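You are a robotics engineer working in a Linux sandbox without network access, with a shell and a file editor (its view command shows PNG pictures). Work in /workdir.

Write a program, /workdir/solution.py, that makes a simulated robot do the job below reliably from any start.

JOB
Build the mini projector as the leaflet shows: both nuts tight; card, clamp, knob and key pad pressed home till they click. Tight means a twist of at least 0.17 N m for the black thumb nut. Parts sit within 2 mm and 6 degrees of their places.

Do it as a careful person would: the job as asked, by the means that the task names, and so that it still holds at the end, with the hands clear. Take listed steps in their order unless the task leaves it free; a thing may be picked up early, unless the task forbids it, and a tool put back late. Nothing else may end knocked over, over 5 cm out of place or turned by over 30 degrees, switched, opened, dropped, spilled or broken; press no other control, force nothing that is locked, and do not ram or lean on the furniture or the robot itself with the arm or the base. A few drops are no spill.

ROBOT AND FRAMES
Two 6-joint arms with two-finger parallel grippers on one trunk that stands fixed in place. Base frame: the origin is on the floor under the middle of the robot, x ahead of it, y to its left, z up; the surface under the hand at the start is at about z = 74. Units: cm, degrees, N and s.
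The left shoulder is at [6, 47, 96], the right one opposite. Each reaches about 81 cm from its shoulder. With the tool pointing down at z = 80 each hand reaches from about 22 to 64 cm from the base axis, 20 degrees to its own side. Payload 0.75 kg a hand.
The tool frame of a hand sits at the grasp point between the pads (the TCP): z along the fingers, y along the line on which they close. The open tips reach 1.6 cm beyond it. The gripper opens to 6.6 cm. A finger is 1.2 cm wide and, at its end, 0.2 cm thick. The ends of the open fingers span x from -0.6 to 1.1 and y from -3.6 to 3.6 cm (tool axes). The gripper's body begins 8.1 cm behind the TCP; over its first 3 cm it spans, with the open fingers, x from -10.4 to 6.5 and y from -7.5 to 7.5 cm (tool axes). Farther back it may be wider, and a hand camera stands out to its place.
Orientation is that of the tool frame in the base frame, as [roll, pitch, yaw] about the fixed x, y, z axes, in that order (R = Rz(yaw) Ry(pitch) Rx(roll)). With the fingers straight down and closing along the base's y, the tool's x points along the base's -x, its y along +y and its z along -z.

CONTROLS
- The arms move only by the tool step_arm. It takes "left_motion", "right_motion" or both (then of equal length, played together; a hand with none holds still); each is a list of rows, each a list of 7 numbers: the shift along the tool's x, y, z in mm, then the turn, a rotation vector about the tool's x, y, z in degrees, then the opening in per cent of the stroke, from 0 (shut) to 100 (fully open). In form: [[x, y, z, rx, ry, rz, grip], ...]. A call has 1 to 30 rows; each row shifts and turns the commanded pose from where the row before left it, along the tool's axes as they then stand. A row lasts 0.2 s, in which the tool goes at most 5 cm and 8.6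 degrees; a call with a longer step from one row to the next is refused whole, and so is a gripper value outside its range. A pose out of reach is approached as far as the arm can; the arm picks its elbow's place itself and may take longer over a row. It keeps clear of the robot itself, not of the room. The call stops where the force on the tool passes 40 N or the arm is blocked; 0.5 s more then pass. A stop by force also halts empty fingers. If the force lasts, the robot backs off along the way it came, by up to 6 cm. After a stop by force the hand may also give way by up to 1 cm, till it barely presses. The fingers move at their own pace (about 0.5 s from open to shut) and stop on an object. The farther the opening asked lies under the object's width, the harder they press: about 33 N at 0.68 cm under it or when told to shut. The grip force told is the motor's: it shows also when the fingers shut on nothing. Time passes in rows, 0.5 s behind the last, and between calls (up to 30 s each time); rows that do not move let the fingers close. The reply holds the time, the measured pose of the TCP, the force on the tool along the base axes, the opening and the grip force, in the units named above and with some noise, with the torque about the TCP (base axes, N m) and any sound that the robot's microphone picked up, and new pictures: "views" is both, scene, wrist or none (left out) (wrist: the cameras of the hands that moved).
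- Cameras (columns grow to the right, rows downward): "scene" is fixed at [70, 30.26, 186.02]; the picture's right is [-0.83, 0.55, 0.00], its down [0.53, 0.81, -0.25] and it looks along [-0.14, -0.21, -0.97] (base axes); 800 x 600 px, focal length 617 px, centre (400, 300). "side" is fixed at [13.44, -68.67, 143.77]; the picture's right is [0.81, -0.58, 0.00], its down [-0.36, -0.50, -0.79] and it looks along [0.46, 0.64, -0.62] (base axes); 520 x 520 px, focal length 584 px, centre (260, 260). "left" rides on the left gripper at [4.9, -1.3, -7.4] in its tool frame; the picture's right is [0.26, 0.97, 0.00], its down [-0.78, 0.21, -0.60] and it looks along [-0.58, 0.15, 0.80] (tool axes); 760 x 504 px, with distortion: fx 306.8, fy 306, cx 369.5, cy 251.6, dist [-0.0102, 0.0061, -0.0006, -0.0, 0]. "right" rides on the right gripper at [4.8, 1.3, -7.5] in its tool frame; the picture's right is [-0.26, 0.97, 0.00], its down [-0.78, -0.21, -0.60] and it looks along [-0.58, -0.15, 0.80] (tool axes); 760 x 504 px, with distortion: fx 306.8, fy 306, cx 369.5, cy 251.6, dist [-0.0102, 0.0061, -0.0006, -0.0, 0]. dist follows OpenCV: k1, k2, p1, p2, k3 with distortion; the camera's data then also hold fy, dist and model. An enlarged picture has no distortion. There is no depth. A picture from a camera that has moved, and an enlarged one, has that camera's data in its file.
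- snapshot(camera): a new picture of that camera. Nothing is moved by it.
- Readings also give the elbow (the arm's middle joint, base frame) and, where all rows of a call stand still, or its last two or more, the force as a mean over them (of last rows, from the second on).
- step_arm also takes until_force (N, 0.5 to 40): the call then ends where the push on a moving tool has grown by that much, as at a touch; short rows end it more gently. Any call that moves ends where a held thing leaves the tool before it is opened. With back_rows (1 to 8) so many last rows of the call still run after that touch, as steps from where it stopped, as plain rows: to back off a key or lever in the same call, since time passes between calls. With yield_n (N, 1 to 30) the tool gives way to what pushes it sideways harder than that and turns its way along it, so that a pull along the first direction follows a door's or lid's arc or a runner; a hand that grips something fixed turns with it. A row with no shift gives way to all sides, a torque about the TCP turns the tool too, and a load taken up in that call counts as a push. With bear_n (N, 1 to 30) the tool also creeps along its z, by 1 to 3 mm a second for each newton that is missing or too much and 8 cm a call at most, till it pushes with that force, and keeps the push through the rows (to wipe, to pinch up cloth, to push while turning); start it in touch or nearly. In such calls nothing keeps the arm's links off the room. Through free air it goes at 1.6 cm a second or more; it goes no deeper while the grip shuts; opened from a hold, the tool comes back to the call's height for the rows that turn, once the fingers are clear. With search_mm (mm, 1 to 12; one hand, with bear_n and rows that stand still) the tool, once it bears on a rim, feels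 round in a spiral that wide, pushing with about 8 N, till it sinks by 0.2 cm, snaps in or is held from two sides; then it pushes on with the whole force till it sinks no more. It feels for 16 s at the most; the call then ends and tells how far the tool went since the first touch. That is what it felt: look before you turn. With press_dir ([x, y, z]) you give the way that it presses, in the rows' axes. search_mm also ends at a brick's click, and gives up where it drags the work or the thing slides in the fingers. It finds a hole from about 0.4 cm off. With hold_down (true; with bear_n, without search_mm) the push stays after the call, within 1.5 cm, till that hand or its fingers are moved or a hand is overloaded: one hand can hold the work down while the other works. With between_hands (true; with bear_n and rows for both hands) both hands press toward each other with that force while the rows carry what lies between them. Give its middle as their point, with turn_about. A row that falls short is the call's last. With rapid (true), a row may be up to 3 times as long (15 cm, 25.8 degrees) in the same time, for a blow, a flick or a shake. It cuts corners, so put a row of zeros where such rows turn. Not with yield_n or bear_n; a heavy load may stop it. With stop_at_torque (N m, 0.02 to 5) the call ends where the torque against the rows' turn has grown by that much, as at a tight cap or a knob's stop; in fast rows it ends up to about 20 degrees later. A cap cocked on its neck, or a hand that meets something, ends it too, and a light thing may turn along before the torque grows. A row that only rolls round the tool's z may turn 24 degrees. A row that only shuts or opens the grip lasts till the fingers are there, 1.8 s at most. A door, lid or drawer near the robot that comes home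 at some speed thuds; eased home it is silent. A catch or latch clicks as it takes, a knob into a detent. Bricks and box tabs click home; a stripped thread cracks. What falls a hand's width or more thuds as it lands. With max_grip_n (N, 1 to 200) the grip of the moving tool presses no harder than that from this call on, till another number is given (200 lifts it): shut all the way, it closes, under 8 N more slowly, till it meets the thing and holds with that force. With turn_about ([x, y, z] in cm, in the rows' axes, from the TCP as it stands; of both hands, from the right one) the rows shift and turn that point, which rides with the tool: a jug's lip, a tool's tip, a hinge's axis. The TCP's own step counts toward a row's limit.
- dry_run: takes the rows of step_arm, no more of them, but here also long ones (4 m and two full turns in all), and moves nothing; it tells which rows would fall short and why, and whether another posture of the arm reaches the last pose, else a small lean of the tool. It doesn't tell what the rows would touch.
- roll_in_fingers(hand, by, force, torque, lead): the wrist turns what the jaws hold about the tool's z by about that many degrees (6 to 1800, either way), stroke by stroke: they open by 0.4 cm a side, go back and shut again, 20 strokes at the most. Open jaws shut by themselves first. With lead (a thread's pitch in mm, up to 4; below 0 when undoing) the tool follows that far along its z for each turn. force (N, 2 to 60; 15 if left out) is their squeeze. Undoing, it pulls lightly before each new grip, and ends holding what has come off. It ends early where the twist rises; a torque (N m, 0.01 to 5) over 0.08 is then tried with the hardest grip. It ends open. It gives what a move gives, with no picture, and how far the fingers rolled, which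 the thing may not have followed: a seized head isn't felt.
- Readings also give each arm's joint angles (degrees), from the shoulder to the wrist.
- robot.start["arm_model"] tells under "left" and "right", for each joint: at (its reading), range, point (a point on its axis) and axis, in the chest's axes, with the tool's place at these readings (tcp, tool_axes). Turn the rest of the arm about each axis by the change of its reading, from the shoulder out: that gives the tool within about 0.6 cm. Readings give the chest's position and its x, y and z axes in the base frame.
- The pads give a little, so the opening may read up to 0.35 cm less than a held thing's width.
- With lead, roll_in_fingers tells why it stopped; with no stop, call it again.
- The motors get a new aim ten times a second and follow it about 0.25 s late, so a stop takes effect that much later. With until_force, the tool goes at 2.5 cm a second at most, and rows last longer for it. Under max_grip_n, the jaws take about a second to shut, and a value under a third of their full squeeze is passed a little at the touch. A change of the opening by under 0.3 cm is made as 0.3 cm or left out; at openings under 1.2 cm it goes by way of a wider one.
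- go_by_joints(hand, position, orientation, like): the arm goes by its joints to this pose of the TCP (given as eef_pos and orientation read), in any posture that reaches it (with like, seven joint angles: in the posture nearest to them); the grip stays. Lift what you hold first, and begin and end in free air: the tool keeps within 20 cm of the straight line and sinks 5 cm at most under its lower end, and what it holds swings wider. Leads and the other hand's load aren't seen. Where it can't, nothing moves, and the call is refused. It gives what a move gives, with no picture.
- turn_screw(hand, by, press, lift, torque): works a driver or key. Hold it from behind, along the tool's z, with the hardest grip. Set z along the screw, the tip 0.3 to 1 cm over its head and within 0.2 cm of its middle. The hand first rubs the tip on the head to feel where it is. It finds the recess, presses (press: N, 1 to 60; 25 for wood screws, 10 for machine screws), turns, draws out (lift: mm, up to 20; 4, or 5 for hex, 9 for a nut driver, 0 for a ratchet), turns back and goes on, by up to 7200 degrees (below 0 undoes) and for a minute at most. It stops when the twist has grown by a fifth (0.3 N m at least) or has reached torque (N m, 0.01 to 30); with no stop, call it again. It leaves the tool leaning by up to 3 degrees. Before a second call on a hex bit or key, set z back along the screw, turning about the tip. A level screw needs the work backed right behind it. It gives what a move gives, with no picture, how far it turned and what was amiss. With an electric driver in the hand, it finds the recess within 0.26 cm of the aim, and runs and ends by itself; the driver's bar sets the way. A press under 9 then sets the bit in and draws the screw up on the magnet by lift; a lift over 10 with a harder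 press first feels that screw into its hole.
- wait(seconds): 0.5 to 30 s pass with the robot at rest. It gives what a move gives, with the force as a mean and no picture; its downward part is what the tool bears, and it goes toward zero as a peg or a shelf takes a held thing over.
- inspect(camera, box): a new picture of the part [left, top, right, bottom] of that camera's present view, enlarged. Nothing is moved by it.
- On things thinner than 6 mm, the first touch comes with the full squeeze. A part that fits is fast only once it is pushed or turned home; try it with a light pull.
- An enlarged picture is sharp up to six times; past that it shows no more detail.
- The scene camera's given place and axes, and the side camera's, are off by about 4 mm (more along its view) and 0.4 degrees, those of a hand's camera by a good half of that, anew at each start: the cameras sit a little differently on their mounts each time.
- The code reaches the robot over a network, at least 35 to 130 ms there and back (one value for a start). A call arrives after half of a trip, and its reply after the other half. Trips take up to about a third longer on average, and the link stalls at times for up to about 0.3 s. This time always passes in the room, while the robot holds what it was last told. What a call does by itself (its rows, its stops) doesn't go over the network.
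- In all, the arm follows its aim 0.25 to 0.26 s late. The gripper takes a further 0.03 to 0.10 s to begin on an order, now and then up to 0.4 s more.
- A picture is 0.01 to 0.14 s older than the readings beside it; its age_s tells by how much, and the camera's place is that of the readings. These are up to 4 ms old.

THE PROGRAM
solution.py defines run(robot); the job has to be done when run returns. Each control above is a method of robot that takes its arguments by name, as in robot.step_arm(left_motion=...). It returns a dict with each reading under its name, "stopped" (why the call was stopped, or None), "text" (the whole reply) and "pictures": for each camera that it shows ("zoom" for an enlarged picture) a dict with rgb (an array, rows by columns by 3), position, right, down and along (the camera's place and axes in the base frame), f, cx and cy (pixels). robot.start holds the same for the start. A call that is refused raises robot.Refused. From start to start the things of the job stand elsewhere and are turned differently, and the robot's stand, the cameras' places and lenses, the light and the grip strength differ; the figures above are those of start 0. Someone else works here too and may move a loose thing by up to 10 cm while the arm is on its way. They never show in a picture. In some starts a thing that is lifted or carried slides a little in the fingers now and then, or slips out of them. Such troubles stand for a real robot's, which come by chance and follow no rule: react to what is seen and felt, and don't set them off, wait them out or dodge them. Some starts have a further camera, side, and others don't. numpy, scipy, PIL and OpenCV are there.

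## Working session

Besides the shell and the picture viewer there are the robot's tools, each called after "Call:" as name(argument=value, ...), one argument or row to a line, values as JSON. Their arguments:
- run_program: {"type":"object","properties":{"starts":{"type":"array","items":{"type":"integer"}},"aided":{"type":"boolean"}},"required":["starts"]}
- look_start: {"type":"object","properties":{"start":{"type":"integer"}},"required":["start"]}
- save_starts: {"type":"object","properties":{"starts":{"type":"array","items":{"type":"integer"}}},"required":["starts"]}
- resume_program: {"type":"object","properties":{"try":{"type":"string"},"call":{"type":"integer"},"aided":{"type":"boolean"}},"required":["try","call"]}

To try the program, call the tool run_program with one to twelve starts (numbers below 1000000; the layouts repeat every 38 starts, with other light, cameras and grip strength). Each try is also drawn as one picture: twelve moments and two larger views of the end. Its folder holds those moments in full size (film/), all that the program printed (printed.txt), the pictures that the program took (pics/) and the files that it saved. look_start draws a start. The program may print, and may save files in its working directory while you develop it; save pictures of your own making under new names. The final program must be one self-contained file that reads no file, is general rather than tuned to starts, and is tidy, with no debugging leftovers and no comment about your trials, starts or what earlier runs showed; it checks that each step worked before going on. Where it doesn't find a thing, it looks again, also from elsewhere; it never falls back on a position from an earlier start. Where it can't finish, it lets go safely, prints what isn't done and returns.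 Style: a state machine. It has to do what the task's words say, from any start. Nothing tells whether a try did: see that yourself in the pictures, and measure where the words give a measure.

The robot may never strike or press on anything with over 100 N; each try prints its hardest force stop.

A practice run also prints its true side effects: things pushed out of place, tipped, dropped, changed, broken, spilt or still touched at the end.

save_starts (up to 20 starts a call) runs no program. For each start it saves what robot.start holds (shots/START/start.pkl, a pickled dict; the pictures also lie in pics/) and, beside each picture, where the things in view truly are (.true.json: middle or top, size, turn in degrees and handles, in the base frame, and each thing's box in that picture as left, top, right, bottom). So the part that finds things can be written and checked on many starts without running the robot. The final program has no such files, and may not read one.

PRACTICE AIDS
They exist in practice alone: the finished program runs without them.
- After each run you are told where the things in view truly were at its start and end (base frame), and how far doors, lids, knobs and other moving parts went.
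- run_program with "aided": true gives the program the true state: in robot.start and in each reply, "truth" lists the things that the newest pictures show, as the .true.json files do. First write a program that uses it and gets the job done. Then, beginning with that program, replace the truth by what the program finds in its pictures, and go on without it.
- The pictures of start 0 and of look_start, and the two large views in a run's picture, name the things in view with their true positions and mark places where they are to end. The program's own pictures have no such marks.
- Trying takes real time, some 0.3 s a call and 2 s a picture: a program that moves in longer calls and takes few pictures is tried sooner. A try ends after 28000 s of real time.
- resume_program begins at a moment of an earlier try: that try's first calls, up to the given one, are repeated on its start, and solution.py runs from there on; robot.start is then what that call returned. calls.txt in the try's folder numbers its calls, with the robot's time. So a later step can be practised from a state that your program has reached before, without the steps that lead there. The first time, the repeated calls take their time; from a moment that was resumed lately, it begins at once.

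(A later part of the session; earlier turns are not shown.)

```bash
cd /workdir; cat src/80_job.py
```

```text
# ---------------------------------------------------------------- the job, as a state machine

IN_HAND = np.diag(np.square([0.12, 0.04, 0.12, 1.2 * DEG, 2.5 * DEG, 1.2 * DEG]))
SET_FREE, NUDGED = spread(0.12, 0.12, 2, 2), spread(0.07, 0.003, 0.02, 0.4)
ELBOW_ROOM = Shape([box(13, 10, (0, 7), GREY, True)], 5)
ROCKING = ((2.5, 0.12), (4.5, 0.22), (7.0, 0.32))
CATCH = {None: 0.0, "click": 0.2, "screw": 0.55}
STROKE, TIGHT = 160.0, 0.17
CHASSIS_WEIGHT, SHOULDER_LIMIT = 6.0, 16.2
MOST_TROUBLES = 40


class Job:
    """Each state is a method that returns the next one."""

    def __init__(self, robot):
        self.robot, self.world = robot, World(robot)
        self.planner, self.arms = Planner(self.world), self.world.arms
        self.chassis, self.bench = self.world.named("chassis"), None
        self.steps, self.troubles, self.fumbles = list(LEAFLET_STEPS), 0, 0
        self.arm = self.thing = self.leg = self.step = self.host = self.turned = None

    def run(self):
        state = self.survey
        while state:
            note("state", self, state.__name__)
            try:
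                state = state()
            except (Trouble, self.robot.Refused) as trouble:
                print("%s: %s" % (state.__name__, trouble))
                self.troubles += 1
                state = self.recover if self.troubles < MOST_TROUBLES + 5 else None
        print("not done: " + ", ".join(step.name for step in self.steps) if self.steps else "the projector is built")

    @property
    def holding(self):
        return self.thing is not None and self.thing.held

    @property
    def seating(self):
        return bool(self.step and self.leg and self.leg.final)

    @property
    def clicked(self):
        return self.seating and self.step.finish == "click" and "snap" in self.arm.heard

    # -- moving about

    def carried(self, arm):
        return [thing for thing in self.world.things if thing.parent is arm.tool]

    def travel(self, arm, pose):
        """Goes by the joints between two high poses, drawing the hand in and up as far as it takes to pass everything."""
        if arm.adrift:
            arm.jump(arm.pose)
        start, end = inverse(arm.hand, arm.pose), inverse(arm.hand, pose)
        if np.isnan([start, end]).any():
            raise Trouble("a pose is out of reach")
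        load = self.carried(arm)
        parts = [(shape, inv(arm.pose) @ T) for shape, T in arm.hand_items()] + [(thing.shape, thing.local) for thing in load]
        obstacles, tucked = self.world.obstacles(*load), np.array([0, -5, 92, 0, 93, 0])

        def pose_at(t, tuck):
            q = start + t * (end - start)
            return forward(arm.hand, q + tuck * math.sin(math.pi * t) ** 0.7 * (tucked - q) * (0, 1, 1, 1, 1, 0))

        best = (-np.inf, 0)
        for tuck in (0, 0.15, 0.35, 0.65, 1):
            poses = [pose_at(t, tuck) for t in np.linspace(0, 1, 21)]
            distance, angle = np.sum([gap(*pair) for pair in zip(poses, poses[1:])], axis=0)
            tests = np.linspace(0, 1, 3 + int(distance / 2 + angle / 20))[1:-1]
            room = min(clearance(shape, pose_at(t, tuck) @ T, obstacles, 0.8) for t in tests for shape, T in parts)
            best = max(best, (room, -tuck, max(distance / 3.5, angle / 7)))
            if room >= 0.8 or distance < 3:
                break
        count = 1 + int(1.3 * best[2])
        eased = np.linspace(0, 1, count + 1)[1:]
        arm.glide([pose_at(min(1.0, 0.35 * t + 0.65 * t * t * (3 - 2 * t)), -best[1]) for t in eased] + [pose])

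    def corners(self, arm):
        return np.vstack([apply(arm.pose, HAND_CORNERS)] + [apply(thing.pose, thing.shape.vertices) for thing in self.carried(arm)])

    def headroom(self, arm):
        """How far the hand, with what it holds, has to rise before it can travel."""
        return TRAVEL_HEIGHT - self.corners(arm)[:, 2].min()

    def rise(self, arm):
        """Brings the hand out from under the ledge and up to where it can travel, drawing it in if it is at full stretch."""
        headroom, (x, _, z) = self.headroom(arm), self.corners(arm).T
        if headroom > 0.5:
            out = shift(LEDGE_FRONT + 0.8 - x[z < LEDGE_TOP].min(initial=LEDGE_FRONT + 0.8)) @ arm.pose
            first, tops = raised(out, min(1.8, headroom)), [drawn_in(arm.hand, raised(out, headroom), distance) for distance in range(9)]
            top = next((top for top in tops if np.isfinite(strain(arm.hand, top))), first)
            arm.glide(line(arm.pose, first, 0.8) + line(first, top))

    def park(self, arm):
        if not arm.parked:
            pose = tool_down(14, -72 * MIRROR[arm.hand], 106, -70 * MIRROR[arm.hand])
            if arm.aim is None:
                arm.jump(pose)
            else:
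                self.rise(arm)
                self.travel(arm, pose)
            arm.parked = True

    def take_over(self, hand):
        """Makes this hand the working one; the other gets out of its way."""
        for arm in self.arms.values():
            if arm.hand != hand:
                self.park(arm)
        self.arm = self.arms[hand]
        self.rise(self.arm)

    def viewpoint(self, arm, point, distance, swing=0.0):
        """A pose from which the hand's camera sees a place past the ledge, turned by swing from facing away from the shoulder; or None."""
        bearing = math.atan2(*(point - SHOULDER[arm.hand])[1::-1]) / DEG
        for lean, back in ((0, 0), (15, 0), (30, 0), (0, 15), (0, 30), (0, 45)):
            pose = turn(1, back) @ turn(2, bearing) @ turn(1, -lean) @ turn(2, swing) @ turn(1, 180)
            sight = pose[:3, :3] @ unit([-0.3, 0, 1])
            pose[:3, 3] = point - distance * sight - pose[:3, :3] @ arm.mount[:3, 3]
            if (point[0] + (LEDGE_TOP - point[2]) * sight[0] / sight[2] > LEDGE_FRONT + 3
                    and strain(arm.hand, pose) < 2.5 and clearance(PALM, pose, self.world.obstacles(), 2.5) > 2):
                return pose
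        return None

    def peer(self, arm, point, distance, swing=0.0):
        """Brings a hand's camera to see a place; False if it cannot get there."""
        pose = self.viewpoint(arm, point, distance, swing)
        if pose is not None:
            if not self.carried(arm):
                arm.grip = FULL_OPENING
            self.travel(arm, pose)
        return pose is not None

    def look(self, thing, slacks):
        """Measures a thing, after the thing it sits in. Returns the picture, and which of them is not there."""
        view = self.world.view(self.arm.hand, thing.centre, thing.shape.radius + 2)
        host_seen = not thing.host or self.world.measure(view, thing.host, slacks)
        if thing.host and host_seen and self.world.measure(view, thing, SNUG, 0.22) or self.world.measure(view, thing, slacks):
            return view, None
        return view, thing if host_seen else thing.host

    def audit(self):
        moved = self.world.audit()
        if moved:
            raise Trouble("the %s has been moved" % moved[0].name)

    # -- finding things

    def calibrate(self):
        """A hand looks at a large thing from several sides, which shows the errors of its joints and camera."""
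        arm = self.arm
        large = [t for t in self.world.things if t.known and t.kind.large and t.name != "leaflet" and not t.parent]
        target = min(large, key=lambda t: np.linalg.norm(t.centre - SHOULDER[arm.hand]) - 15 * (t is self.chassis), default=None)
        for swing, distance in ((-70, 27), (0, 29), (70, 24)) if target else ():
            if self.peer(arm, target.centre, distance, swing):
                view = self.world.view(arm.hand)
                self.world.measure_fingers(view, arm)
                for thing in sorted(large, key=lambda t: t is not target):
                    if view.inside(view.project(thing.centre), 40) and np.linalg.norm(thing.centre - target.centre) < 30:
                        self.world.measure(view, thing, WIDE, 0.35)
        arm.calibrated = True
        return self.choose

    def survey(self):
        """Both arms stand aside and the scene camera looks the table over."""
        for arm in self.arms.values():
            self.park(arm)
        self.world.discover("scene")
        if self.needed():
            self.world.discover("scene", tumbled=True)
        for thing in self.world.things:
            thing.sought = False
        return self.sweep if self.needed() else self.choose

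    def needed(self):
        """The things still to be worked with whose place is not known."""
        names = {step.name for step in self.steps} | {self.chassis.name}
        return [thing for thing in self.world.things if (thing.name in names or thing.sought) and not thing.known and not thing.seated]

    def sweep(self):
        """The hands look for what the scene camera could not see."""
        for x, y in ((21, 14), (21, -14), (21, 38), (21, -36), (49, 25), (49, -25), (66, 18), (66, -18), (64, 50), (62, -42)):
            self.take_over("left" if y > 0 else "right")
            if not self.arm.calibrated:
                self.calibrate()
            if self.peer(self.arm, np.array([x, y, TABLE]), 32, math.copysign(min(70, 4 * (55 - abs(y))), y) * (x < 30)):
                self.world.discover(self.arm.hand, tumbled=self.troubles > 0)
            if not self.needed():
                return self.choose
        raise Trouble("cannot find the " + ", ".join(thing.name for thing in self.needed()))

    def examine(self):
        """Finds a part that no hand can take anew from close by: it may lie otherwise than it seemed."""
        thing, place = self.thing, self.thing.centre
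        self.take_over(min(HANDS, key=lambda hand: np.linalg.norm(place - SHOULDER[hand])))
        if self.peer(self.arm, place, 25, (0, 60, -60)[self.troubles % 3]):
            if thing.parent or thing.kind.large:
                self.look(thing, WIDE)
            else:
                self.world.forget(thing)
                self.world.discover(self.arm.hand, tumbled=True)
        raise Trouble("no way to take the " + thing.name)

    # -- deciding

    def choose(self):
        """Picks the next errand: clearing the bench, setting the chassis there, or the leaflet's next step."""
        if not self.steps or self.troubles >= MOST_TROUBLES:
            return self.let_go if self.holding else self.finish
        if self.needed():
            return self.survey
        if self.turned is not None:
            self.take_over(self.leg.hand)
            return self.screw
        legs = self.carry_on() if self.holding else self.prepare() or self.next_step()
        if not legs:
            if self.holding:
                return self.let_go
            return self.examine
        self.leg = legs[0]
        note("plan", self, legs)
        self.take_over(self.leg.hand)
        self.arm.heard = ""
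        return self.carry if self.holding else self.approach if self.arm.calibrated else self.calibrate

    def prepare(self):
        """The legs of the next carry that sets up the work place, if there is one."""
        self.step = self.host = None
        if len(self.steps) < len(LEAFLET_STEPS):
            return []
        if self.bench is None:
            self.bench = self.planner.bench(self.chassis)
        hits = self.planner.in_the_way(self.bench[None])
        moving = gap(self.chassis.pose, self.bench)[0] > 3 or gap(self.chassis.pose, self.bench)[1] > 12
        self.world.reserved = [(ELBOW_ROOM, self.bench)]
        for self.thing, hit in zip(self.planner.loose_parts(), hits[:, 0]):
            if self.thing.moves < 2 and (hit and moving or self.planner.shut_in(self.thing, self.chassis, self.bench)):
                legs = self.planner.aside(self.thing)[1]
                if legs:
                    return legs
        self.thing, self.world.reserved = self.chassis, []
        if moving and not hits.any() and self.chassis.moves < 2:
            return self.planner.to_table(self.chassis, self.bench[None], np.zeros(1))[1]
        return []

    def next_step(self):
        self.step, self.world.reserved = self.steps[0], []
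        self.host = self.world.named(self.step.host)
        (_, legs), self.thing = min(((self.planner.to_seat(thing, self.step, self.host), thing) for thing in self.world.things
                                     if thing.name == self.step.name and not thing.seated), key=lambda plan: plan[0][0])
        return legs or self.make_room(self.thing)

    def make_room(self, wanted):
        """The legs that take away a loose part that keeps the hand from the wanted one, if there is one."""
        for thing, place in self.planner.blockers(wanted):
            self.world.reserved = [(ELBOW_ROOM, shift(*place))]
            legs = self.planner.aside(thing)[1]
            if legs:
                self.thing, self.step = thing, None
                return legs
        return []

    def carry_on(self):
        """The legs for a thing that is already in the hand: on to its goal, or else down on the table."""
        legs = []
        if self.step and self.fumbles < 2:
            legs = self.planner.to_seat(self.thing, self.step, self.host)[1]
        elif self.thing is self.chassis:
            legs = self.planner.to_table(self.chassis, self.bench[None], np.zeros(1))[1]
        if not legs and self.fumbles < 4:
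            self.step, legs = None, self.planner.aside(self.thing)[1]
        return legs

    # -- taking

    def approach(self):
        """Goes to where the camera sees the part from close by, and checks that the plan still holds."""
        arm, thing, grip = self.arm, self.thing, self.leg.grip
        arm.grip = min(FULL_OPENING, grip.span + 0.1 + self.leg.spare)
        pose = thing.pose @ grip.pose @ shift(z=-7.5)
        pose = raised(pose, max(0.0, TRAVEL_HEIGHT - apply(pose, HAND_CORNERS)[:, 2].min()))
        if strain(arm.hand, pose) > 20 or clearance(PALM, pose, self.world.obstacles()) < 0.8:
            pose = raised(thing.pose @ grip.pose, lift_for(thing.shape, thing.pose))
        self.travel(arm, pose)
        before = thing.pose
        view, gone = self.look(thing, WIDE)
        if gone:
            self.world.phantoms += [] if gone.kind.large or gone.parent else [(gone.name, gone.pose[:2, 3])]
            self.world.forget(gone)
            self.world.discover(arm.hand)
            raise Trouble("the %s is not where it was" % gone.name)
        self.audit()
        distance, angle = gap(before, thing.pose)
        flipped = thing.kind.lopsided and not thing.parent and self.world.turned_round(view, thing)
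        return self.choose if flipped or distance > 2 or angle > 10 else self.grasp

    def grasp(self):
        """Looks once more from just above the part, sinks round it and shuts the fingers."""
        arm, thing, grip = self.arm, self.thing, self.leg.grip
        pose = thing.pose @ grip.pose
        up = way_out(pose)
        clear = ((apply(thing.pose, thing.shape.vertices) - apply(pose, PINCH)) @ up).max()
        gate = raised(pose, clear, up)
< truncated lines 307-357 >
....thing.kind.large else 6.5)

    def sight(self, host_in_view=True, lead=1.18):
        """One picture for both the held part and the place it goes to."""
        view = self.close_view()
        self.check_hold(view, lead)
        if self.seating and host_in_view:
            self.sight_work(view)

    def sight_work(self, view):
        if not self.world.measure(view, self.chassis, NARROW):
            self.world.forget(self.chassis)
            raise Trouble("the %s is not where it was" % self.chassis.name)
        if self.host is not self.chassis:
            self.world.measure(view, self.host, SNUG)

    def carry(self):
        """Brings the part over its goal. If it has slid in the fingers, the plan is made anew."""
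        arm, thing = self.arm, self.thing
        pose = raised(self.goal(), lift_for(thing.shape, self.leg.goal))
        beside = [shift(*side * pose[:2, 1]) @ pose for side in (13, -13)] if self.seating and thing.kind.large else [pose]
        self.travel(arm, min(beside, key=lambda T: strain(arm.hand, T) + gap(T, arm.pose)[0] / 30))
        self.sight()
        if not self.seating:
            self.audit()
        distance, angle = gap(inv(squared(thing.local, thing.grip)), self.leg.grip.pose)
        if (distance > 0.45 or angle > 8) and self.fumbles < 3:
            self.fumbles += 0.5
            return self.choose
        if len(beside) > 1:
            arm.glide(line(arm.pose, raised(self.goal(), lift_for(thing.shape, self.leg.goal))))
        return self.insert if self.seating else self.set_down

    def height(self):
        """How far the held part's foot is above its place."""
        return -self.arm.miss(self.goal(), self.thing.local[:3, 3])[2]

    def way_down(self, gate):
        """Poses that bring the held part squarely over a gate and down toward it."""
        arm = self.arm
        above = raised(gate, max(arm.pose[2, 3] - gate[2, 3], 2 * RUN_IN))
        return line(arm.pose, above) + line(above, raised(gate, 2 * RUN_IN))

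    def set_down(self):
        arm, goal = self.arm, self.goal()
        arm.line_up(goal, self.way_down(goal), 0.0)
        arm.creep(goal, 0.3, 0.5)
        arm.creep(goal, -0.3)
        return self.release

    def insert(self):
        """Lowers the part into its seat. If it cannot be rocked in, it is lifted and aimed anew."""
        arm, depth, large = self.arm, self.step.depth, self.thing.kind.large
        for attempt in range(4):
            mouth = 5.6 if large and not attempt else depth
            gate = raised(self.goal(), mouth)
            arm.line_up(gate, self.way_down(gate), 0.5 if large else 1.0)
            self.sight(not large, 1.18 if attempt % 2 else 1.45)
            gate = raised(self.goal(), mouth)
            for height, gain in ((2.2, 0.5), (1.2, 0.4), (0.75, 0.5), (0.35, 0.4), (-0.5, 0.0)):
                if height + depth - mouth < arm.height - 0.3:
                    arm.creep(gate, height + depth - mouth, gain)
            note("descend", self, self.height(), depth, arm.miss(self.goal(), self.thing.local[:3, 3]))
            if self.height() < depth - 0.35 and self.step.finish != "screw":
                arm.creep(gate, -mouth - (0.25 if self.step.finish or large else 0.1))
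            if self.work_in():
                return self.press if self.step.finish == "click" else self.release
        raise Trouble("the %s does not enter its seat" % self.thing.name)

    def rock_down(self, levels):
        """Rocks the part toward the bottom of its guides, more firmly while it sticks."""
        arm, catch, levels = self.arm, CATCH[self.step.finish], list(levels)
        for _ in range(3 * len(levels)):
            if not levels or self.clicked or self.height() < max(catch + 0.12, 0.22):
                break
            before, (force, size) = self.height(), levels[0]
            arm.rock(raised(self.goal(), max(catch, before - 0.3)), force, size if before > self.step.depth - 0.4 else min(size, 0.15))
            note("rock", self, len(ROCKING) - len(levels), before)
            if self.height() > before - 0.15:
                levels.pop(0)

    def work_in(self):
        """True once the part is well inside its guides. A picture tells whether it has only slid up in the fingers."""
        self.rock_down(ROCKING)
        if not self.clicked:
            before, height = self.thing.local, self.height()
            self.world.measure(self.close_view(), self.thing, NARROW, lead=1.6)
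            if gap(before, self.thing.local)[1] > 9:
                raise Trouble("the %s has turned in the fingers" % self.thing.name)
            if self.height() > height + 0.12:
                self.rock_down(ROCKING[:2])
        return self.clicked or self.height() < self.step.depth - (0.2 if self.step.finish else 0.4)

    def press(self):
        """Pushes the part home through the grip, harder and harder until it clicks."""
        arm = self.arm
        pose = raised(arm.pose, -max(0.0, min(self.height(), 0.25)))
        for force in (10, 15, 20):
            note("press", self, force, self.height())
            if self.clicked:
                break
            arm.send([arm.leaning(pose, force)] * 2)
        note("press", self, 0, self.height())
        return self.release

    def release(self):
        arm, thing = self.arm, self.thing
        if self.seating:
            arm.send([arm.leaning(arm.pose, 0)])
            thing.attach(self.host, thing.pose, SET_FREE)
            self.chassis.loosen(NUDGED)
        else:
            self.world.lay(thing, thing.pose)
            thing.fade(0.0, spread(0.4, 0.02, 0.1, 3))
            thing.moves += 1
        if self.seating and self.step.finish == "screw":
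            self.turned = 0.0
            return self.screw
        self.withdraw(self.leg.grip.span + (0.5 if self.seating else 1.0))
        if self.seating and self.step.finish == "click" and not self.clicked:
            return self.push_home
        return self.verify if self.seating else self.choose

    def withdraw(self, opening):
        """Opens the fingers and draws them off, going on past the stop that tells of the thing leaving them."""
        arm = self.arm
        arm.set_grip(opening)
        top = raised(arm.pose, max(5.0, self.headroom(arm)), way_out(arm.pose))
        try:
            arm.glide(line(arm.pose, top, 1.5))
        except Trouble:
            arm.glide(line(arm.pose, top, 1.5))

    def round_nut(self):
        """The tool pose with the fingers round the nut on its stud, and the wrist at the start of a stroke."""
        pose = shift(*apply(self.host.pose, self.step.seat[:3, 3])) @ turn(0, 180) @ shift(z=-TIP - 0.55)
        return pose @ turn(2, -STROKE - MIRROR[self.arm.hand] * self.arm.angles(pose)[5]) @ shift(-0.1)

    def return_to_nut(self):
        """Comes back from above, once the nut shows on its stud."""
        arm, thing = self.arm, self.thing
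        self.travel(arm, raised(self.round_nut(), 7))
        gone = self.look(thing, WIDE)[1]
        if gone:
            self.world.forget(gone)
        if gone is thing or not gone and np.linalg.norm((thing.local - self.step.seat)[:2, 3]) > 0.35:
            self.turned = None
        if gone or self.turned is None:
            raise Trouble("the nut does not show on its stud")
        arm.glide(line(arm.pose, self.round_nut(), 1.0))

    def regrip(self):
        """Opens the fingers, winds the wrist back, looks where the stud is now and takes the nut anew."""
        arm = self.arm
        arm.set_grip(3.8)
        if arm.miss(self.round_nut())[2] < -2:
            self.return_to_nut()
        else:
            arm.play(arm.roll_rows(-STROKE - arm.roll, 24))
        before = self.round_nut()
        self.chassis.loosen(NUDGED * 9)
        self.sight_work(self.close_view())
        pose = self.round_nut()
        if gap(before, pose)[0] > 0.8:
            return False
        arm.glide([pose] * 2)
        for _ in range(3):
            if np.linalg.norm(arm.miss(pose)) > 0.13:
                arm.settle(pose)
        arm.set_grip(0)
        return self.leg.grip.width - 0.45 < arm.opening < self.leg.grip.width + 0.25

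    def screw(self):
        """Runs the nut down stroke by stroke till the twist stops the wrist, then makes sure of that twist."""
        arm, limit = self.arm, TIGHT + 0.05
        for _ in range(14):
            if not self.regrip():
                break
            stopped = arm.play(arm.roll_rows(2 * STROKE, 24 if self.turned < 1400 else 11), stop_at_torque=limit)
            self.turned += arm.roll + STROKE
            note("stroke", self, self.turned, stopped)
            if not self.fingers_full() or stopped and "torque" not in stopped:
                break
            for _ in range(4 if stopped or arm.twist > TIGHT else 0):
                arm.play(arm.roll_rows(2.5, 1.25) + arm.rows_to([arm.aim] * 2))
                note("stroke", self, self.turned, "")
                if arm.twist > limit + 0.03:
                    self.withdraw(3.8)
                    return self.verify
            if stopped and self.turned > 1800:
                limit = max(TIGHT, limit - 0.02)
        self.world.forget(self.chassis)
        self.withdraw(3.8)
        raise Trouble("the nut is not tight yet")

    def push_home(self):
        """Presses on the part's top with the shut fingertips until it clicks."""
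        arm, thing = self.arm, self.thing
        for _ in range(2):
            if self.look(thing, NARROW)[1] or gap(thing.local, self.seat())[0] > 1.2:
                break
            top = apply(thing.pose, (0, 0, thing.shape.high[2]))
            bearing = math.atan2(*(top - SHOULDER[arm.hand])[1::-1]) / DEG
            pose = min((shift(*top) @ turn(2, bearing) @ turn(1, -lean) @ turn(2, heading(thing.pose) + half - bearing) @ turn(1, 180)
                        @ shift(-TIP_MIDDLE, 0, -TIP) for lean in (0, 10, 20) for half in (0, 180)), key=lambda T: strain(arm.hand, T))
            arm.grip = 0.0
            self.travel(arm, raised(pose, 5))
            arm.line_up(pose, self.way_down(pose))
            arm.creep(pose, 0.4, 0.5)
            arm.creep(pose, -0.2)
            for force in (14, 20, 25, 29, 33, 37, 41):
                stopped = arm.play(arm.rows_to([arm.leaning(pose, force)] * 2))
                note("press", self, force, -arm.miss(pose)[2])
                if stopped or self.clicked:
                    break
            arm.send([arm.leaning(arm.pose, 0)])
            arm.glide(line(arm.pose, raised(pose, 5), 1.5))
            arm.set_grip(3.0)
            if self.clicked:
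                break
        return self.verify

    def seat(self):
        """The part's place in its host's frame, turned as the part is."""
        return min((self.step.seat @ twin for twin in self.thing.kind.twins), key=lambda T: gap(T, self.thing.local)[1])

    def shows_seated(self):
        """Looks at the seat, from other sides too if a picture does not tell. Two pictures that agree on another
        pose, or one that is very clear about it, put the part there."""
        thing, seat, best, strays = self.thing, self.seat(), 0.0, []
        for swing in (None, 60, -60, 0):
            if swing is None or self.peer(self.arm, apply(self.host.pose @ seat, thing.shape.centre), 22, swing):
                view = self.close_view()
                self.world.measure(view, self.chassis, SNUG if thing.kind.large else NARROW)
                snug, loose = self.world.sits(view, thing, self.host.pose @ seat)
                if snug > max(0.25, loose.merit - 0.07) and not strays or (self.turned or 0) > 1400:
                    return True
                best, stray = max(best, snug), inv(self.host.pose) @ loose.pose
                sunk = apply(stray, thing.shape.centre)[2] < apply(seat, thing.shape.centre)[2] - 0.12
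                if loose.merit > max(0.27, snug + 0.04) and not sunk and not thing.kind.alike(stray, seat, 0.17):
                    if any(thing.kind.alike(stray, other, 0.2) for _, other in strays):
                        best = 0.0
                        break
                    strays.append((loose.merit, stray))
                elif snug > 0.25:
                    return True
        merit, stray = max(strays, key=lambda pair: pair[0], default=(0.0, None))
        if best > max(0.22, merit / 2):
            return True
        if strays:
            thing.attach(self.host, self.host.pose @ stray, spread(0.2, 0.2, 3, 3))
        else:
            self.world.forget(thing)
        return False

    def verify(self):
        """A step is done when the part has clicked or, if it has no catch, shows in its seat."""
        thing, seat = self.thing, self.seat()
        if not self.clicked and not self.shows_seated():
            raise Trouble("the %s does not sit in its place" % thing.name)
        if self.step.finish == "click" and not self.clicked:
            raise Trouble("the %s has not clicked" % thing.name)
        thing.attach(self.host, self.host.pose @ seat, spread(0.025, 0.01, 0.2, 0.3))
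        thing.seated, self.turned, self.arm.heard = True, None, ""
        note("seated", self)
        if self.steps.pop(0).name == "cover":
            self.world.close_up(self.chassis)
        return self.choose

    # -- when something went wrong

    def recover(self):
        """Gets the hand clear. What it still holds, it keeps."""
        arm, thing = self.arm, self.thing
        if arm is None:
            return self.choose
        arm.set_grip(arm.grip)
        if self.clicked:
            return self.release
        if self.holding and not self.fingers_full():
            self.world.forget(thing)
        if self.carried(arm):
            self.fumbles += 1
        else:
            arm.set_grip(max(arm.grip, arm.opening + 0.6), max_grip_n=200)
        if self.leg and thing:
            thing.shunned.append((self.leg.hand, self.leg.grip.pose))
        self.rise(arm)
        return self.choose

    def let_go(self):
        """Lowers what is held till it touches a free part of the table, and opens the fingers."""
        thing = self.thing
        self.take_over(thing.parent.parent.hand)
        arm = self.arm
        spots = np.array([(x, y) for x in range(24, 60, 3) for y in range(-36, 46, 3)], float)
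        poses = np.array([shift(*spot - thing.centre[:2]) @ arm.pose for spot in spots])
        room = np.minimum(self.world.room(spots, thing) - thing.shape.radius, 4)
        self.travel(arm, poses[np.argmax(room - strain(arm.hand, poses))])
        low = raised(arm.pose, self.headroom(arm) - (TRAVEL_HEIGHT - TABLE) - 0.3)
        arm.play(arm.rows_to(arm.aims_along([arm.angles(pose) for pose in line(arm.pose, low, 1.0)])), until_force=12)
        self.world.forget(thing)
        arm.set_grip(arm.opening + 1.0)
        self.rise(arm)
        return self.choose

    def finish(self):
        for arm in self.arms.values():
            self.park(arm)


def run(robot):
    Job(robot).run()
```

```bash
cd /workdir; sed -n 300,362p src/80_job.py; cat src/70_plan.py
```

```text
    def grasp(self):
        """Looks once more from just above the part, sinks round it and shuts the fingers."""
        arm, thing, grip = self.arm, self.thing, self.leg.grip
        pose = thing.pose @ grip.pose
        up = way_out(pose)
        clear = ((apply(thing.pose, thing.shape.vertices) - apply(pose, PINCH)) @ up).max()
        gate = raised(pose, clear, up)
        above = raised(gate, max(2 * RUN_IN, min(lift_for(thing.shape, thing.pose) - clear, arm.pose[2, 3] - gate[2, 3])), up)
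        arm.line_up(gate, line(arm.pose, above) * (gap(arm.pose, above)[0] > 1.5) + line(above, raised(gate, 2 * RUN_IN, up)), up=up)
        if self.look(thing, NARROW)[1] or gap(pose, thing.pose @ grip.pose)[0] > 0.6:
            raise Trouble("the %s has moved" % thing.name)
        pose = thing.pose @ grip.pose
        arm.creep(raised(pose, clear, up), 0.4, 0.5)
        arm.creep(raised(pose, clear, up), -clear, 0.3, until_force=15)
        if np.linalg.norm(arm.miss(pose)[:2]) > 0.25 or not -0.12 < arm.miss(pose)[2] < 0.25:
            arm.settle(pose)
        if np.linalg.norm(arm.miss(pose)) > 0.45:
            raise Trouble("the fingers do not get down to the " + thing.name)
        arm.set_grip(grip.width - 0.9, max_grip_n=200)
        note("grip", self)
        if not max(grip.width - 0.45, 0.15) < arm.opening < grip.span + 0.25:
            raise Trouble("the fingers did not close on the " + thing.name)
        turned = np.clip((grip.span - arm.opening - 0.1) / (grip.span - grip.width), 0, 1) if grip.span > grip.width else 1.0
        thing.attach(arm.tool, arm.pose @ squared(inv(arm.pose) @ thing.pose, grip, turned), IN_HAND * (9 if grip.span > grip.width else 1))
        thing.grip, self.fumbles = grip, 0
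        return self.lift

    def lift(self):
        """Lifts the part. Where the chassis is too far out for the shoulder, it is first slid in."""
        arm, thing = self.arm, self.thing
        excess = arm.shoulder_torque(CHASSIS_WEIGHT) - SHOULDER_LIMIT
        if thing is self.chassis and excess > 0:
            arm.glide(line(arm.pose, drawn_in(arm.hand, raised(arm.pose, 0.3), 1.0 + 5 * excess), 0.6))
        self.rise(arm)
        if self.leg.grip.span > self.leg.grip.width or thing.kind.large:
            self.check_hold(self.world.view(arm.hand, thing.centre, thing.shape.radius + 2))
        return self.carry

    def fingers_full(self):
        return self.arm.opening > max(self.thing.grip.width - 0.55, 0.12)

    def check_hold(self, view, lead=1.18):
        if not self.fingers_full():
            raise Trouble("the %s has left the fingers" % self.thing.name)
        if not self.world.measure(view, self.thing, NARROW + ((0.8, 30),), 0.2, lead):
            raise Trouble("the %s does not show in the fingers" % self.thing.name)

    # -- placing

    def goal(self):
        """The tool pose that would put the held part in its place."""
        goal = self.leg.goal
        if self.seating:
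            goal = min((self.host.pose @ self.step.seat @ twin for twin in self.thing.kind.twins), key=lambda T: gap(T, goal)[1])
        return goal @ inv(self.thing.local)

    def close_view(self):
        return self.world.view(self.arm.hand, self.thing.centre, 12 if self.thing.kind.large else 6.5)

    def sight(self, host_in_view=True, lead=1.18):
        """One picture for both the held part and the place it goes to."""
        view = self.close_view()
        self.check_hold(view, lead)


# ---------------------------------------------------------------- choosing grips, hands and places

TRAVEL_HEIGHT = TABLE + 9.0
LEANS = (0, 12, 25, 37, 45, 52, 65, 78)
HAND_CORNERS = np.array([(x, s * y, z) for s in (1, -1) for x, y, z in (
    (-0.143, 0, TIP), (0.855, 0, TIP), (-2.8, 3.3, -5), (2.9, 3.3, -4.6), (-2.2, 7.6, -7.6), (3, 7.6, -7.6), (7, 3.5, -6.6), (-10.4, 4, -8.1))])
GRIP = np.dtype([("pose", float, (4, 4)), ("axis", float, 3), ("width", float), ("span", float), ("cost", float)])
REGRASP = 2.0

Leg = collections.namedtuple("Leg", "hand grip spare goal final")


@functools.lru_cache(maxsize=None)
def grips_of(name, askew=False):
    """Tool poses in a kind's own frame. Askew grips meet its faces at an angle and only serve to fetch it."""
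    kind, grips = KINDS[name], []
    closing, half = (turn(2, 90), np.eye(4), turn(0, 90)), (kind.shape.high - kind.shape.low) / 2
    point = PINCH * (0, 1, 1) if name == "nut" else PINCH
    spins = kind.twins[:len(kind.twins) // 2] if len(kind.twins) > 2 else [np.eye(4)]
    slants = list(itertools.product((0, 2), (-45, -30, -15, 15, 30, 45))) if askew else [(0, 0)]
    for (axis, middle, width, cost), spin, (about, slant) in itertools.product(kind.pinches, spins, slants):
        face = np.abs(closing[axis][:3, 2 - about]) @ half
        span = width / math.cos(slant * DEG) + 1.2 * abs(math.tan(slant * DEG))
        if span < FULL_OPENING - 0.6 and width / 2 * abs(math.tan(slant * DEG)) < face:
            base = spin @ shift(*middle) @ closing[axis]
            grips += [(base @ turn(about, slant) @ turn(1, quarter + lean) @ flip @ shift(*-point), base[:3, 1], width, span,
                       cost + abs(slant) / 15) for quarter, lean, flip in itertools.product(range(0, 360, 90), LEANS, HALF_TURN)]
    return np.array(grips, GRIP).view(np.recarray)


def lift_for(shape, poses):
    """How far a thing has to be lifted to pass over all others."""
    return np.maximum(5.0, TRAVEL_HEIGHT - (poses[..., 2, :3] @ shape.vertices.T).min(-1) - poses[..., 2, 3])


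def way_out(tool):
    """The steepest way up that runs along the fingers' faces; from under the ledge, the way along the fingers."""
    x, _, z = apply(tool, HAND_CORNERS).T
    return -tool[:3, 2] if ((x < LEDGE_FRONT + 0.4) & (z < LEDGE_TOP)).any() else unit(UP - tool[2, 1] * tool[:3, 1])


def grip_costs(shape, poses, grips):
    """What it costs each hand to hold a thing at these poses with each grip, and to lift it from there."""
    upward = np.einsum("nk,gkj->ngj", poses[:, 2, :3], grips.pose[:, :3, 1:3])
    n, g = np.nonzero((np.abs(upward[..., 0]) < 0.7) & (upward[..., 1] < -0.48))
    low = poses[n] @ grips.pose[g]
    x, z = (low[:, k, :3] @ HAND_CORNERS.T + low[:, k, 3:] for k in (0, 2))
    tips, behind = HAND_CORNERS[:, 1] == 0, (x < LEDGE_FRONT + 0.4) & (z < LEDGE_TOP + 0.4)
    clear = z - tips * np.abs(low[:, 2, 1:2]) * (grips.span[g, None] / 2 + 0.45) > TABLE + np.where(tips, 0.1, 0.6)
    clear = (clear & ~(behind & (z > LEDGE_UNDERSIDE - 0.4))).all(1)
    n, g, low, behind = n[clear], g[clear], low[clear], behind[clear].any(1)
    high = low.copy()
    high[:, 2, 3] += lift_for(shape, poses)[n]
    costs = np.full((2, len(poses), len(grips)), np.inf, np.float32)
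    for h, hand in enumerate(HANDS):
        costs[h, n, g] = np.maximum(strain(hand, low), strain(hand, high)) + grips.cost[g] + 3 * np.abs(low[:, 2, 1]) + behind
    return costs


def seat_costs(step, poses, grips):
    """Grip costs at a seat: a nut is held straight, and what is pressed home nearly so."""
    upright = -poses[:, 2, :3] @ grips.pose[:, :3, 2].T
    penalty = {"screw": np.where(upright > 0.995, 0, np.inf), "click": 6 * (1 - upright)}.get(step.finish, 2 * (1 - upright))
    return grip_costs(KINDS[step.name].shape, poses, grips) + penalty.astype(np.float32)


def squared(local, grip, share=1.0):
    """A thing's pose in the tool frame once the fingers have centred it and turned it by this share toward their faces."""
    middle, axis = apply(local @ grip.pose, PINCH), local[:3, :3] @ grip.axis
    swing = np.cross(axis, (0, np.sign(axis[1]), 0))
    swing = unit(swing) * math.asin(min(1.0, np.linalg.norm(swing))) * share
    return shift(*middle * (1, 0, 1)) @ from_twist(np.r_[0, 0, 0, swing]) @ shift(*-middle) @ local


class Planner:
    """Finds how to bring a thing to its goal, setting it down to take it anew where one grip will not do."""

    def __init__(self, world):
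        self.world = world

    def grips(self, thing):
        """The grips to choose from; the last is the present one, if the thing is held."""
        if not thing.held:
            return grips_of(thing.name)
        pose = inv(squared(thing.local, thing.grip))
        present = np.array([(pose, pose[:3, 1], thing.grip.width, thing.grip.width, 0.0)], GRIP)
        return np.concatenate([grips_of(thing.name), present]).view(np.recarray)

    def start_costs(self, thing, grips):
        """What it costs each hand to take a thing where it is; a grip that has failed costs more."""
        if thing.held:
            costs = np.full((2, 1, len(grips)), np.inf, np.float32)
            costs[HANDS.index(thing.parent.parent.hand), 0, -1] = 0
            return costs
        costs = grip_costs(thing.shape, thing.pose[None], grips)
        for hand, pose in thing.shunned:
            costs[HANDS.index(hand)] += np.abs(grips.pose - pose)[:, :3, :3].max((1, 2)) < 0.25
        return costs

    def stations(self, thing, rests, without=(), pitch=4.0, yaws=12):
        """Free poses on the table, and the room round each."""
        far = 12 * (thing.name == "cover")
        spots = np.array([shift(x, y) for x in np.arange(24, 60 + far, pitch) for y in np.arange(-36 - far, 46 + far, pitch)])
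        spots = spots[self.world.room(spots[:, :2, 3], thing, *without) > (6 if thing.kind.large else 3)]
        turns = np.array([turn(2, 360 * k / yaws) @ rest for rest in rests for k in range(yaws)])
        poses = (spots[:, None] @ turns).reshape(-1, 4, 4)
        counts = (9, 6, 1) if thing.kind.large else (2, 2, 2)
        grid = np.array(list(itertools.product(*map(np.linspace, thing.shape.low, thing.shape.high, counts))))
        room = self.world.room(np.einsum("nij,kj->nki", poses[:, :2, :3], grid) + poses[:, None, :2, 3], thing, *without).min(1)
        return poses[room > 1.3], room[room > 1.3]

    def tightness(self, thing, pose, grip, spare, obstacles):
        """The least gap between the hand and anything else on its way down to this grip."""
        shape, tool = jaws(round(grip.span + 0.1, 2), spare), pose @ grip.pose
        near = [(s, T) for s, T in obstacles if np.linalg.norm(apply(T, s.centre) - tool[:3, 3]) < s.radius + 22]
        least = 0.6
        if grip.span > grip.width and thing.kind.large:
            least = clearance(thing.shape, raised(tool @ squared(inv(grip.pose), grip), 0.5), near, least)
        for height in (0, 0.8, 1.6, 3, 5, 8):
            above = raised(tool, height, way_out(tool))
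            passing = jaws(round(grip.span + 0.1 + spare / 2, 2)) if height or grip.span > grip.width else shape
            if least < 0 or clearance(passing, above, [(thing.shape, pose)], 0.1) < -0.02:
                return -1.0
            least = min(clearance(shape, above, near, least), clearance(PALM, above, near, least + 0.4) - 0.4)
        return least

    def check(self, thing, pose, grip, taking, obstacles):
        """The cost of the tight room for a grip at a pose, and how much wider than the thing the fingers may open."""
        options = []
        for spare, cost in ((min(1.6, FULL_OPENING - grip.span), 0), (0.7, 0.5)) if taking else ((0.4, 0),):
            least = self.tightness(thing, pose, grip, round(spare, 1), obstacles)
            options.append((np.inf if least < 0.02 else cost + 2 * max(0, 1 - least / (0.5 if taking else 0.25)), spare))
            if options[-1][0] < 0.5:
                break
        return min(options)

    def search(self, thing, grips, goals, goal_costs, stations=np.zeros((0, 4, 4)), tolls=()):
        """The cheapest chain of at most three carries; grips are tested for room only once they are chosen."""
        nodes, ends, checked = np.concatenate([thing.pose[None], goals, stations]), 1 + len(goals), {}
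        costs = np.concatenate([self.start_costs(thing, grips), goal_costs, grip_costs(thing.shape, stations, grips)], 1)
        usable = np.isfinite(costs).any((0, 1))
        costs, grips, tolls = costs[..., usable], grips[usable], np.r_[np.full(ends, np.inf), tolls].astype(np.float32)
        centres, roles = nodes[:, :3, :3] @ thing.shape.centre + nodes[:, :3, 3], np.digitize(np.arange(len(nodes)), (1, ends))
        obstacles = self.world.obstacles(thing)

        def test(n, g):
            result = (0, 0) if thing.held and n == 0 else self.check(thing, nodes[n], grips[g], not 0 < n < ends, obstacles)
            twins = np.flatnonzero((np.abs(centres - centres[n]).max(1) < 0.01) & (roles == roles[n]))
            apart = np.abs(nodes[twins, None] @ grips.pose - nodes[n] @ grips.pose[g]).max((2, 3))
            for k, j in zip(*np.nonzero((apart < 0.01) & (grips.span == grips.span[g]))):
                if (twins[k], j) not in checked:
                    checked[twins[k], j] = result
                    costs[:, twins[k], j] += result[0]
            tolls[twins] += min(result[0], 1) / 4

        for _ in range(250 if len(grips) else 0):
            value = np.r_[np.inf, np.zeros(len(goals)), np.full(len(stations), np.inf)].astype(np.float32)
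            onward, route, node = [costs + value[:, None]], [], 0
            for _ in range(2 if len(stations) else 0):
                value = np.minimum(value, (costs + onward[-1].min(1)[:, None]).min((0, 2)) + tolls)
                onward.append(costs + value[:, None])
            while onward and not 0 < node < ends:
                table = onward.pop()
                rest = table.min(1)
                while True:
                    totals = costs[:, node] + rest
                    h, g = np.unravel_index(totals.argmin(), totals.shape)
                    if node or (0, g) in checked or np.isinf(totals[h, g]):
                        break
                    test(0, g)
                route.append((h, g, node, table[h, :, g].argmin(), totals[h, g]))
                node = route[-1][3]
            if np.isinf(route[0][4]):
                break
            fresh = {(n, g) for _, g, a, b, _ in route for n in (a, b)} - set(checked)
            if not fresh:
                return route[0][4], [Leg(HANDS[h], grips[g], checked[a, g][1], nodes[b], b < ends) for h, g, a, b, _ in route]
            for n, g in fresh:
                test(n, g)
        return np.inf, []

    def fetch(self, thing, goals, worth, final):
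        """One carry with an askew grip to the best of these poses on the table."""
        grips = grips_of(thing.name, True)
        start = grip_costs(thing.shape, thing.pose[None], grips).min((0, 1))
        grips = grips[np.argsort(start)[:min(150, np.isfinite(start).sum())]]
        cost, legs = self.search(thing, grips, goals, grip_costs(thing.shape, goals, grips) + worth[:, None].astype(np.float32))
        return cost + REGRASP, [leg._replace(final=final) for leg in legs]

    def set_down(self, thing, rests, pitch):
        stations, room = self.stations(thing, rests, pitch=pitch)
        wobbly = np.where(stations[:, 2, 2] > 0.9, 0.5 * (thing.shape.high[:2].min() < 0.7), 0.2)
        return stations, REGRASP + wobbly + np.maximum(0, 1 - room / 4)

    def lying(self, thing):
        """The rest in which a thing lies now."""
        return min(thing.kind.rests, key=lambda rest: min(np.linalg.norm(rest[2, :3] - (thing.pose @ T)[2, :3]) for T in thing.kind.twins))

    def to_seat(self, thing, step, host):
        """The cost and legs of a plan for a step, trying the more roundabout ways only if need be."""
        grips, rests, lying = self.grips(thing), thing.kind.rests, self.lying(thing)
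        goals = host.pose @ step.seat @ np.array(thing.kind.twins)
        goal_costs = seat_costs(step, goals, grips)
        plans = [self.search(thing, grips, goals, goal_costs)]
        if plans[0][0] > 1.5 * REGRASP:
            plans.append(self.search(thing, grips, goals, goal_costs, *self.set_down(thing, rests[:1] + [lying] * (lying is not rests[0]), 4.0)))
        if min(cost for cost, _ in plans) > goal_costs.min() + 5 * REGRASP * (1 + thing.moves) and thing.moves < 5 and not thing.held:
            stations, tolls = self.set_down(thing, [lying], 4.0)
            costs = grip_costs(thing.shape, stations, grips)
            onward = np.minimum((costs + goal_costs.min(1)[:, None]).min((0, 2)), costs.min((0, 2)) + goal_costs.min() + 3 * REGRASP)
            plans.append(self.fetch(thing, stations, tolls + onward, False))
        if min(cost for cost, _ in plans) > 1e3:
            plans.append(self.search(thing, grips, goals, goal_costs, *self.set_down(thing, rests, 6.0)))
        return min(plans, key=lambda plan: plan[0])

    def to_table(self, thing, goals, worth):
        """A plan that ends at the best of these poses on the table."""
        grips = self.grips(thing)
        plan = self.search(thing, grips, goals, grip_costs(thing.shape, goals, grips) + worth[:, None].astype(np.float32))
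        if plan[0] > worth.min(initial=0) + 3 * REGRASP and not thing.held:
            plan = min(plan, self.fetch(thing, goals, worth, True), key=lambda plan: plan[0])
        return plan

    def aside(self, thing):
        """A plan that takes a part to a free place where it is easily taken again."""
        stations, tolls = self.set_down(thing, [self.lying(thing)], 4.0)
        costs = grip_costs(thing.shape, stations, grips_of(thing.name))
        return self.to_table(thing, stations, tolls + costs.min((0, 2)) + np.linalg.norm(stations[:, :2, 3] - thing.centre[:2], axis=1) / 50)

    def bench_costs(self, poses):
        """How awkward the leaflet's steps would be with the chassis at each of these poses."""
        seats, nearest = {"chassis": np.eye(4), "projector": np.eye(4)}, poses[:, 0, 3] - np.abs(poses[:, 0, :2]) @ KINDS["chassis"].shape.high[:2]
        total = np.maximum(0, 34 - poses[:, 0, 3]) / 6 + 3 * np.maximum(0, LEDGE_FRONT + 4.5 - nearest)
        for step in LEAFLET_STEPS:
            seats[step.name] = seats[step.host] @ step.seat
            thing, grips = self.world.named(step.name), grips_of(step.name)
            fetch = np.array([np.linalg.norm(thing.centre[:2] - SHOULDER[hand][:2]) for hand in HANDS]) * thing.known
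            fetch = (np.maximum(fetch - 55, 0) / 8) ** 2
            grips = grips[(grips.cost < 0.2) & (grips.pose[:, 2, 2] < -0.7)][:28]
            at_seat = seat_costs(step, poses @ seats[step.name], grips).min(2)
            total = total + np.minimum((at_seat + np.minimum(fetch - fetch.min(), REGRASP * (4 if thing.kind.large else 1))[:, None]).min(0), 30)
        return total

    def loose_parts(self):
        return [t for t in self.world.things if t.known and t.kind.pinches and not t.kind.large and not t.parent]

    def in_the_way(self, poses):
        """For each loose small part and each chassis pose, whether the part lies on that place."""
        loose = self.loose_parts()
        hits = np.zeros((len(loose), len(poses)), bool)
        for k, thing in enumerate(loose):
            points = apply(thing.pose, thing.shape.vertices)
            points = points[ConvexHull(points[:, :2]).vertices]
            local = np.einsum("nki,nij->nkj", points - poses[:, None, :3, 3], poses[:, :3, :2])
            hits[k] = (np.abs(local) < KINDS["chassis"].shape.high[:2] + 1.3).all(2).any(1)
        return hits

    def ease(self, thing, obstacles):
        """The cost and the tool pose of the best way to take a thing where it lies among these obstacles."""
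        grips, best, tool = grips_of(thing.name), np.inf, None
        costs = grip_costs(thing.shape, thing.pose[None], grips).min((0, 1))
        for g in np.argsort(costs)[:40]:
            cost = costs[g] + self.check(thing, thing.pose, grips[g], True, obstacles)[0] if costs[g] < best else np.inf
            if cost < best:
                best, tool = cost, thing.pose @ grips[g].pose
        return best, tool

    def blockers(self, wanted):
        """The loose things that may keep the hand from a part, each with the place that has to be free.
        First come those that alone stand in the way, then the part's neighbours."""
        near = [t for t in self.world.things if t.known and t.kind.pinches and not t.parent and t.moves < 4
                and t is not wanted and t.name != "chassis" and np.linalg.norm(t.centre - wanted.centre) < 20 + t.shape.radius]
        near.sort(key=lambda t: np.linalg.norm(t.centre - wanted.centre))
        for thing in near if np.isinf(self.ease(wanted, self.world.obstacles(wanted))[0]) else ():
            cost, tool = self.ease(wanted, self.world.obstacles(wanted, thing))
            if np.isfinite(cost):
                yield thing, apply(tool, (0, 0, -7))
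        for thing in near:
            if np.linalg.norm(thing.centre - wanted.centre) < 7 + 1.5 * wanted.shape.radius + thing.shape.radius / 2:
                yield thing, wanted.centre

    def shut_in(self, thing, chassis, bench):
        """Whether a loose part would be much harder to take with the finished projector standing at the bench."""
        if np.linalg.norm(thing.centre - bench[:3, 3]) > 28:
            return False
        others = self.world.obstacles(thing, chassis)
        return self.ease(thing, others + [(KINDS["projector"].shape, bench)])[0] > min(self.ease(thing, others)[0] + 1.2, 30)

    def bench(self, chassis):
        """Where the empty chassis should stand for the hands to reach all its seats."""
        poses, room = self.stations(chassis, chassis.kind.rests, self.loose_parts(), 2.0, 24)
        grips = grips_of("chassis")
        grips = grips[grips.pose[:, 2, 2] < -0.7]
        start = np.minimum(grip_costs(chassis.shape, chassis.pose[None], grips), 9)
        worth = REGRASP * self.in_the_way(poses).sum(0) + 2 * np.maximum(0, 1 - room / 3)
        worth += (grip_costs(chassis.shape, poses, grips) + start).min((0, 2))
        rough = worth + np.linalg.norm(poses[:, :2, 3] - (36, 6), axis=1) / 2
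        best = np.argsort(rough)[:600]
        worth = worth[best] + self.bench_costs(poses[best])
        now = self.bench_costs(chassis.pose[None])[0]
        note("bench", now, worth.min(initial=np.inf))
        return poses[best[worth.argmin()]] if worth.min(initial=np.inf) + REGRASP < now else chassis.pose
```

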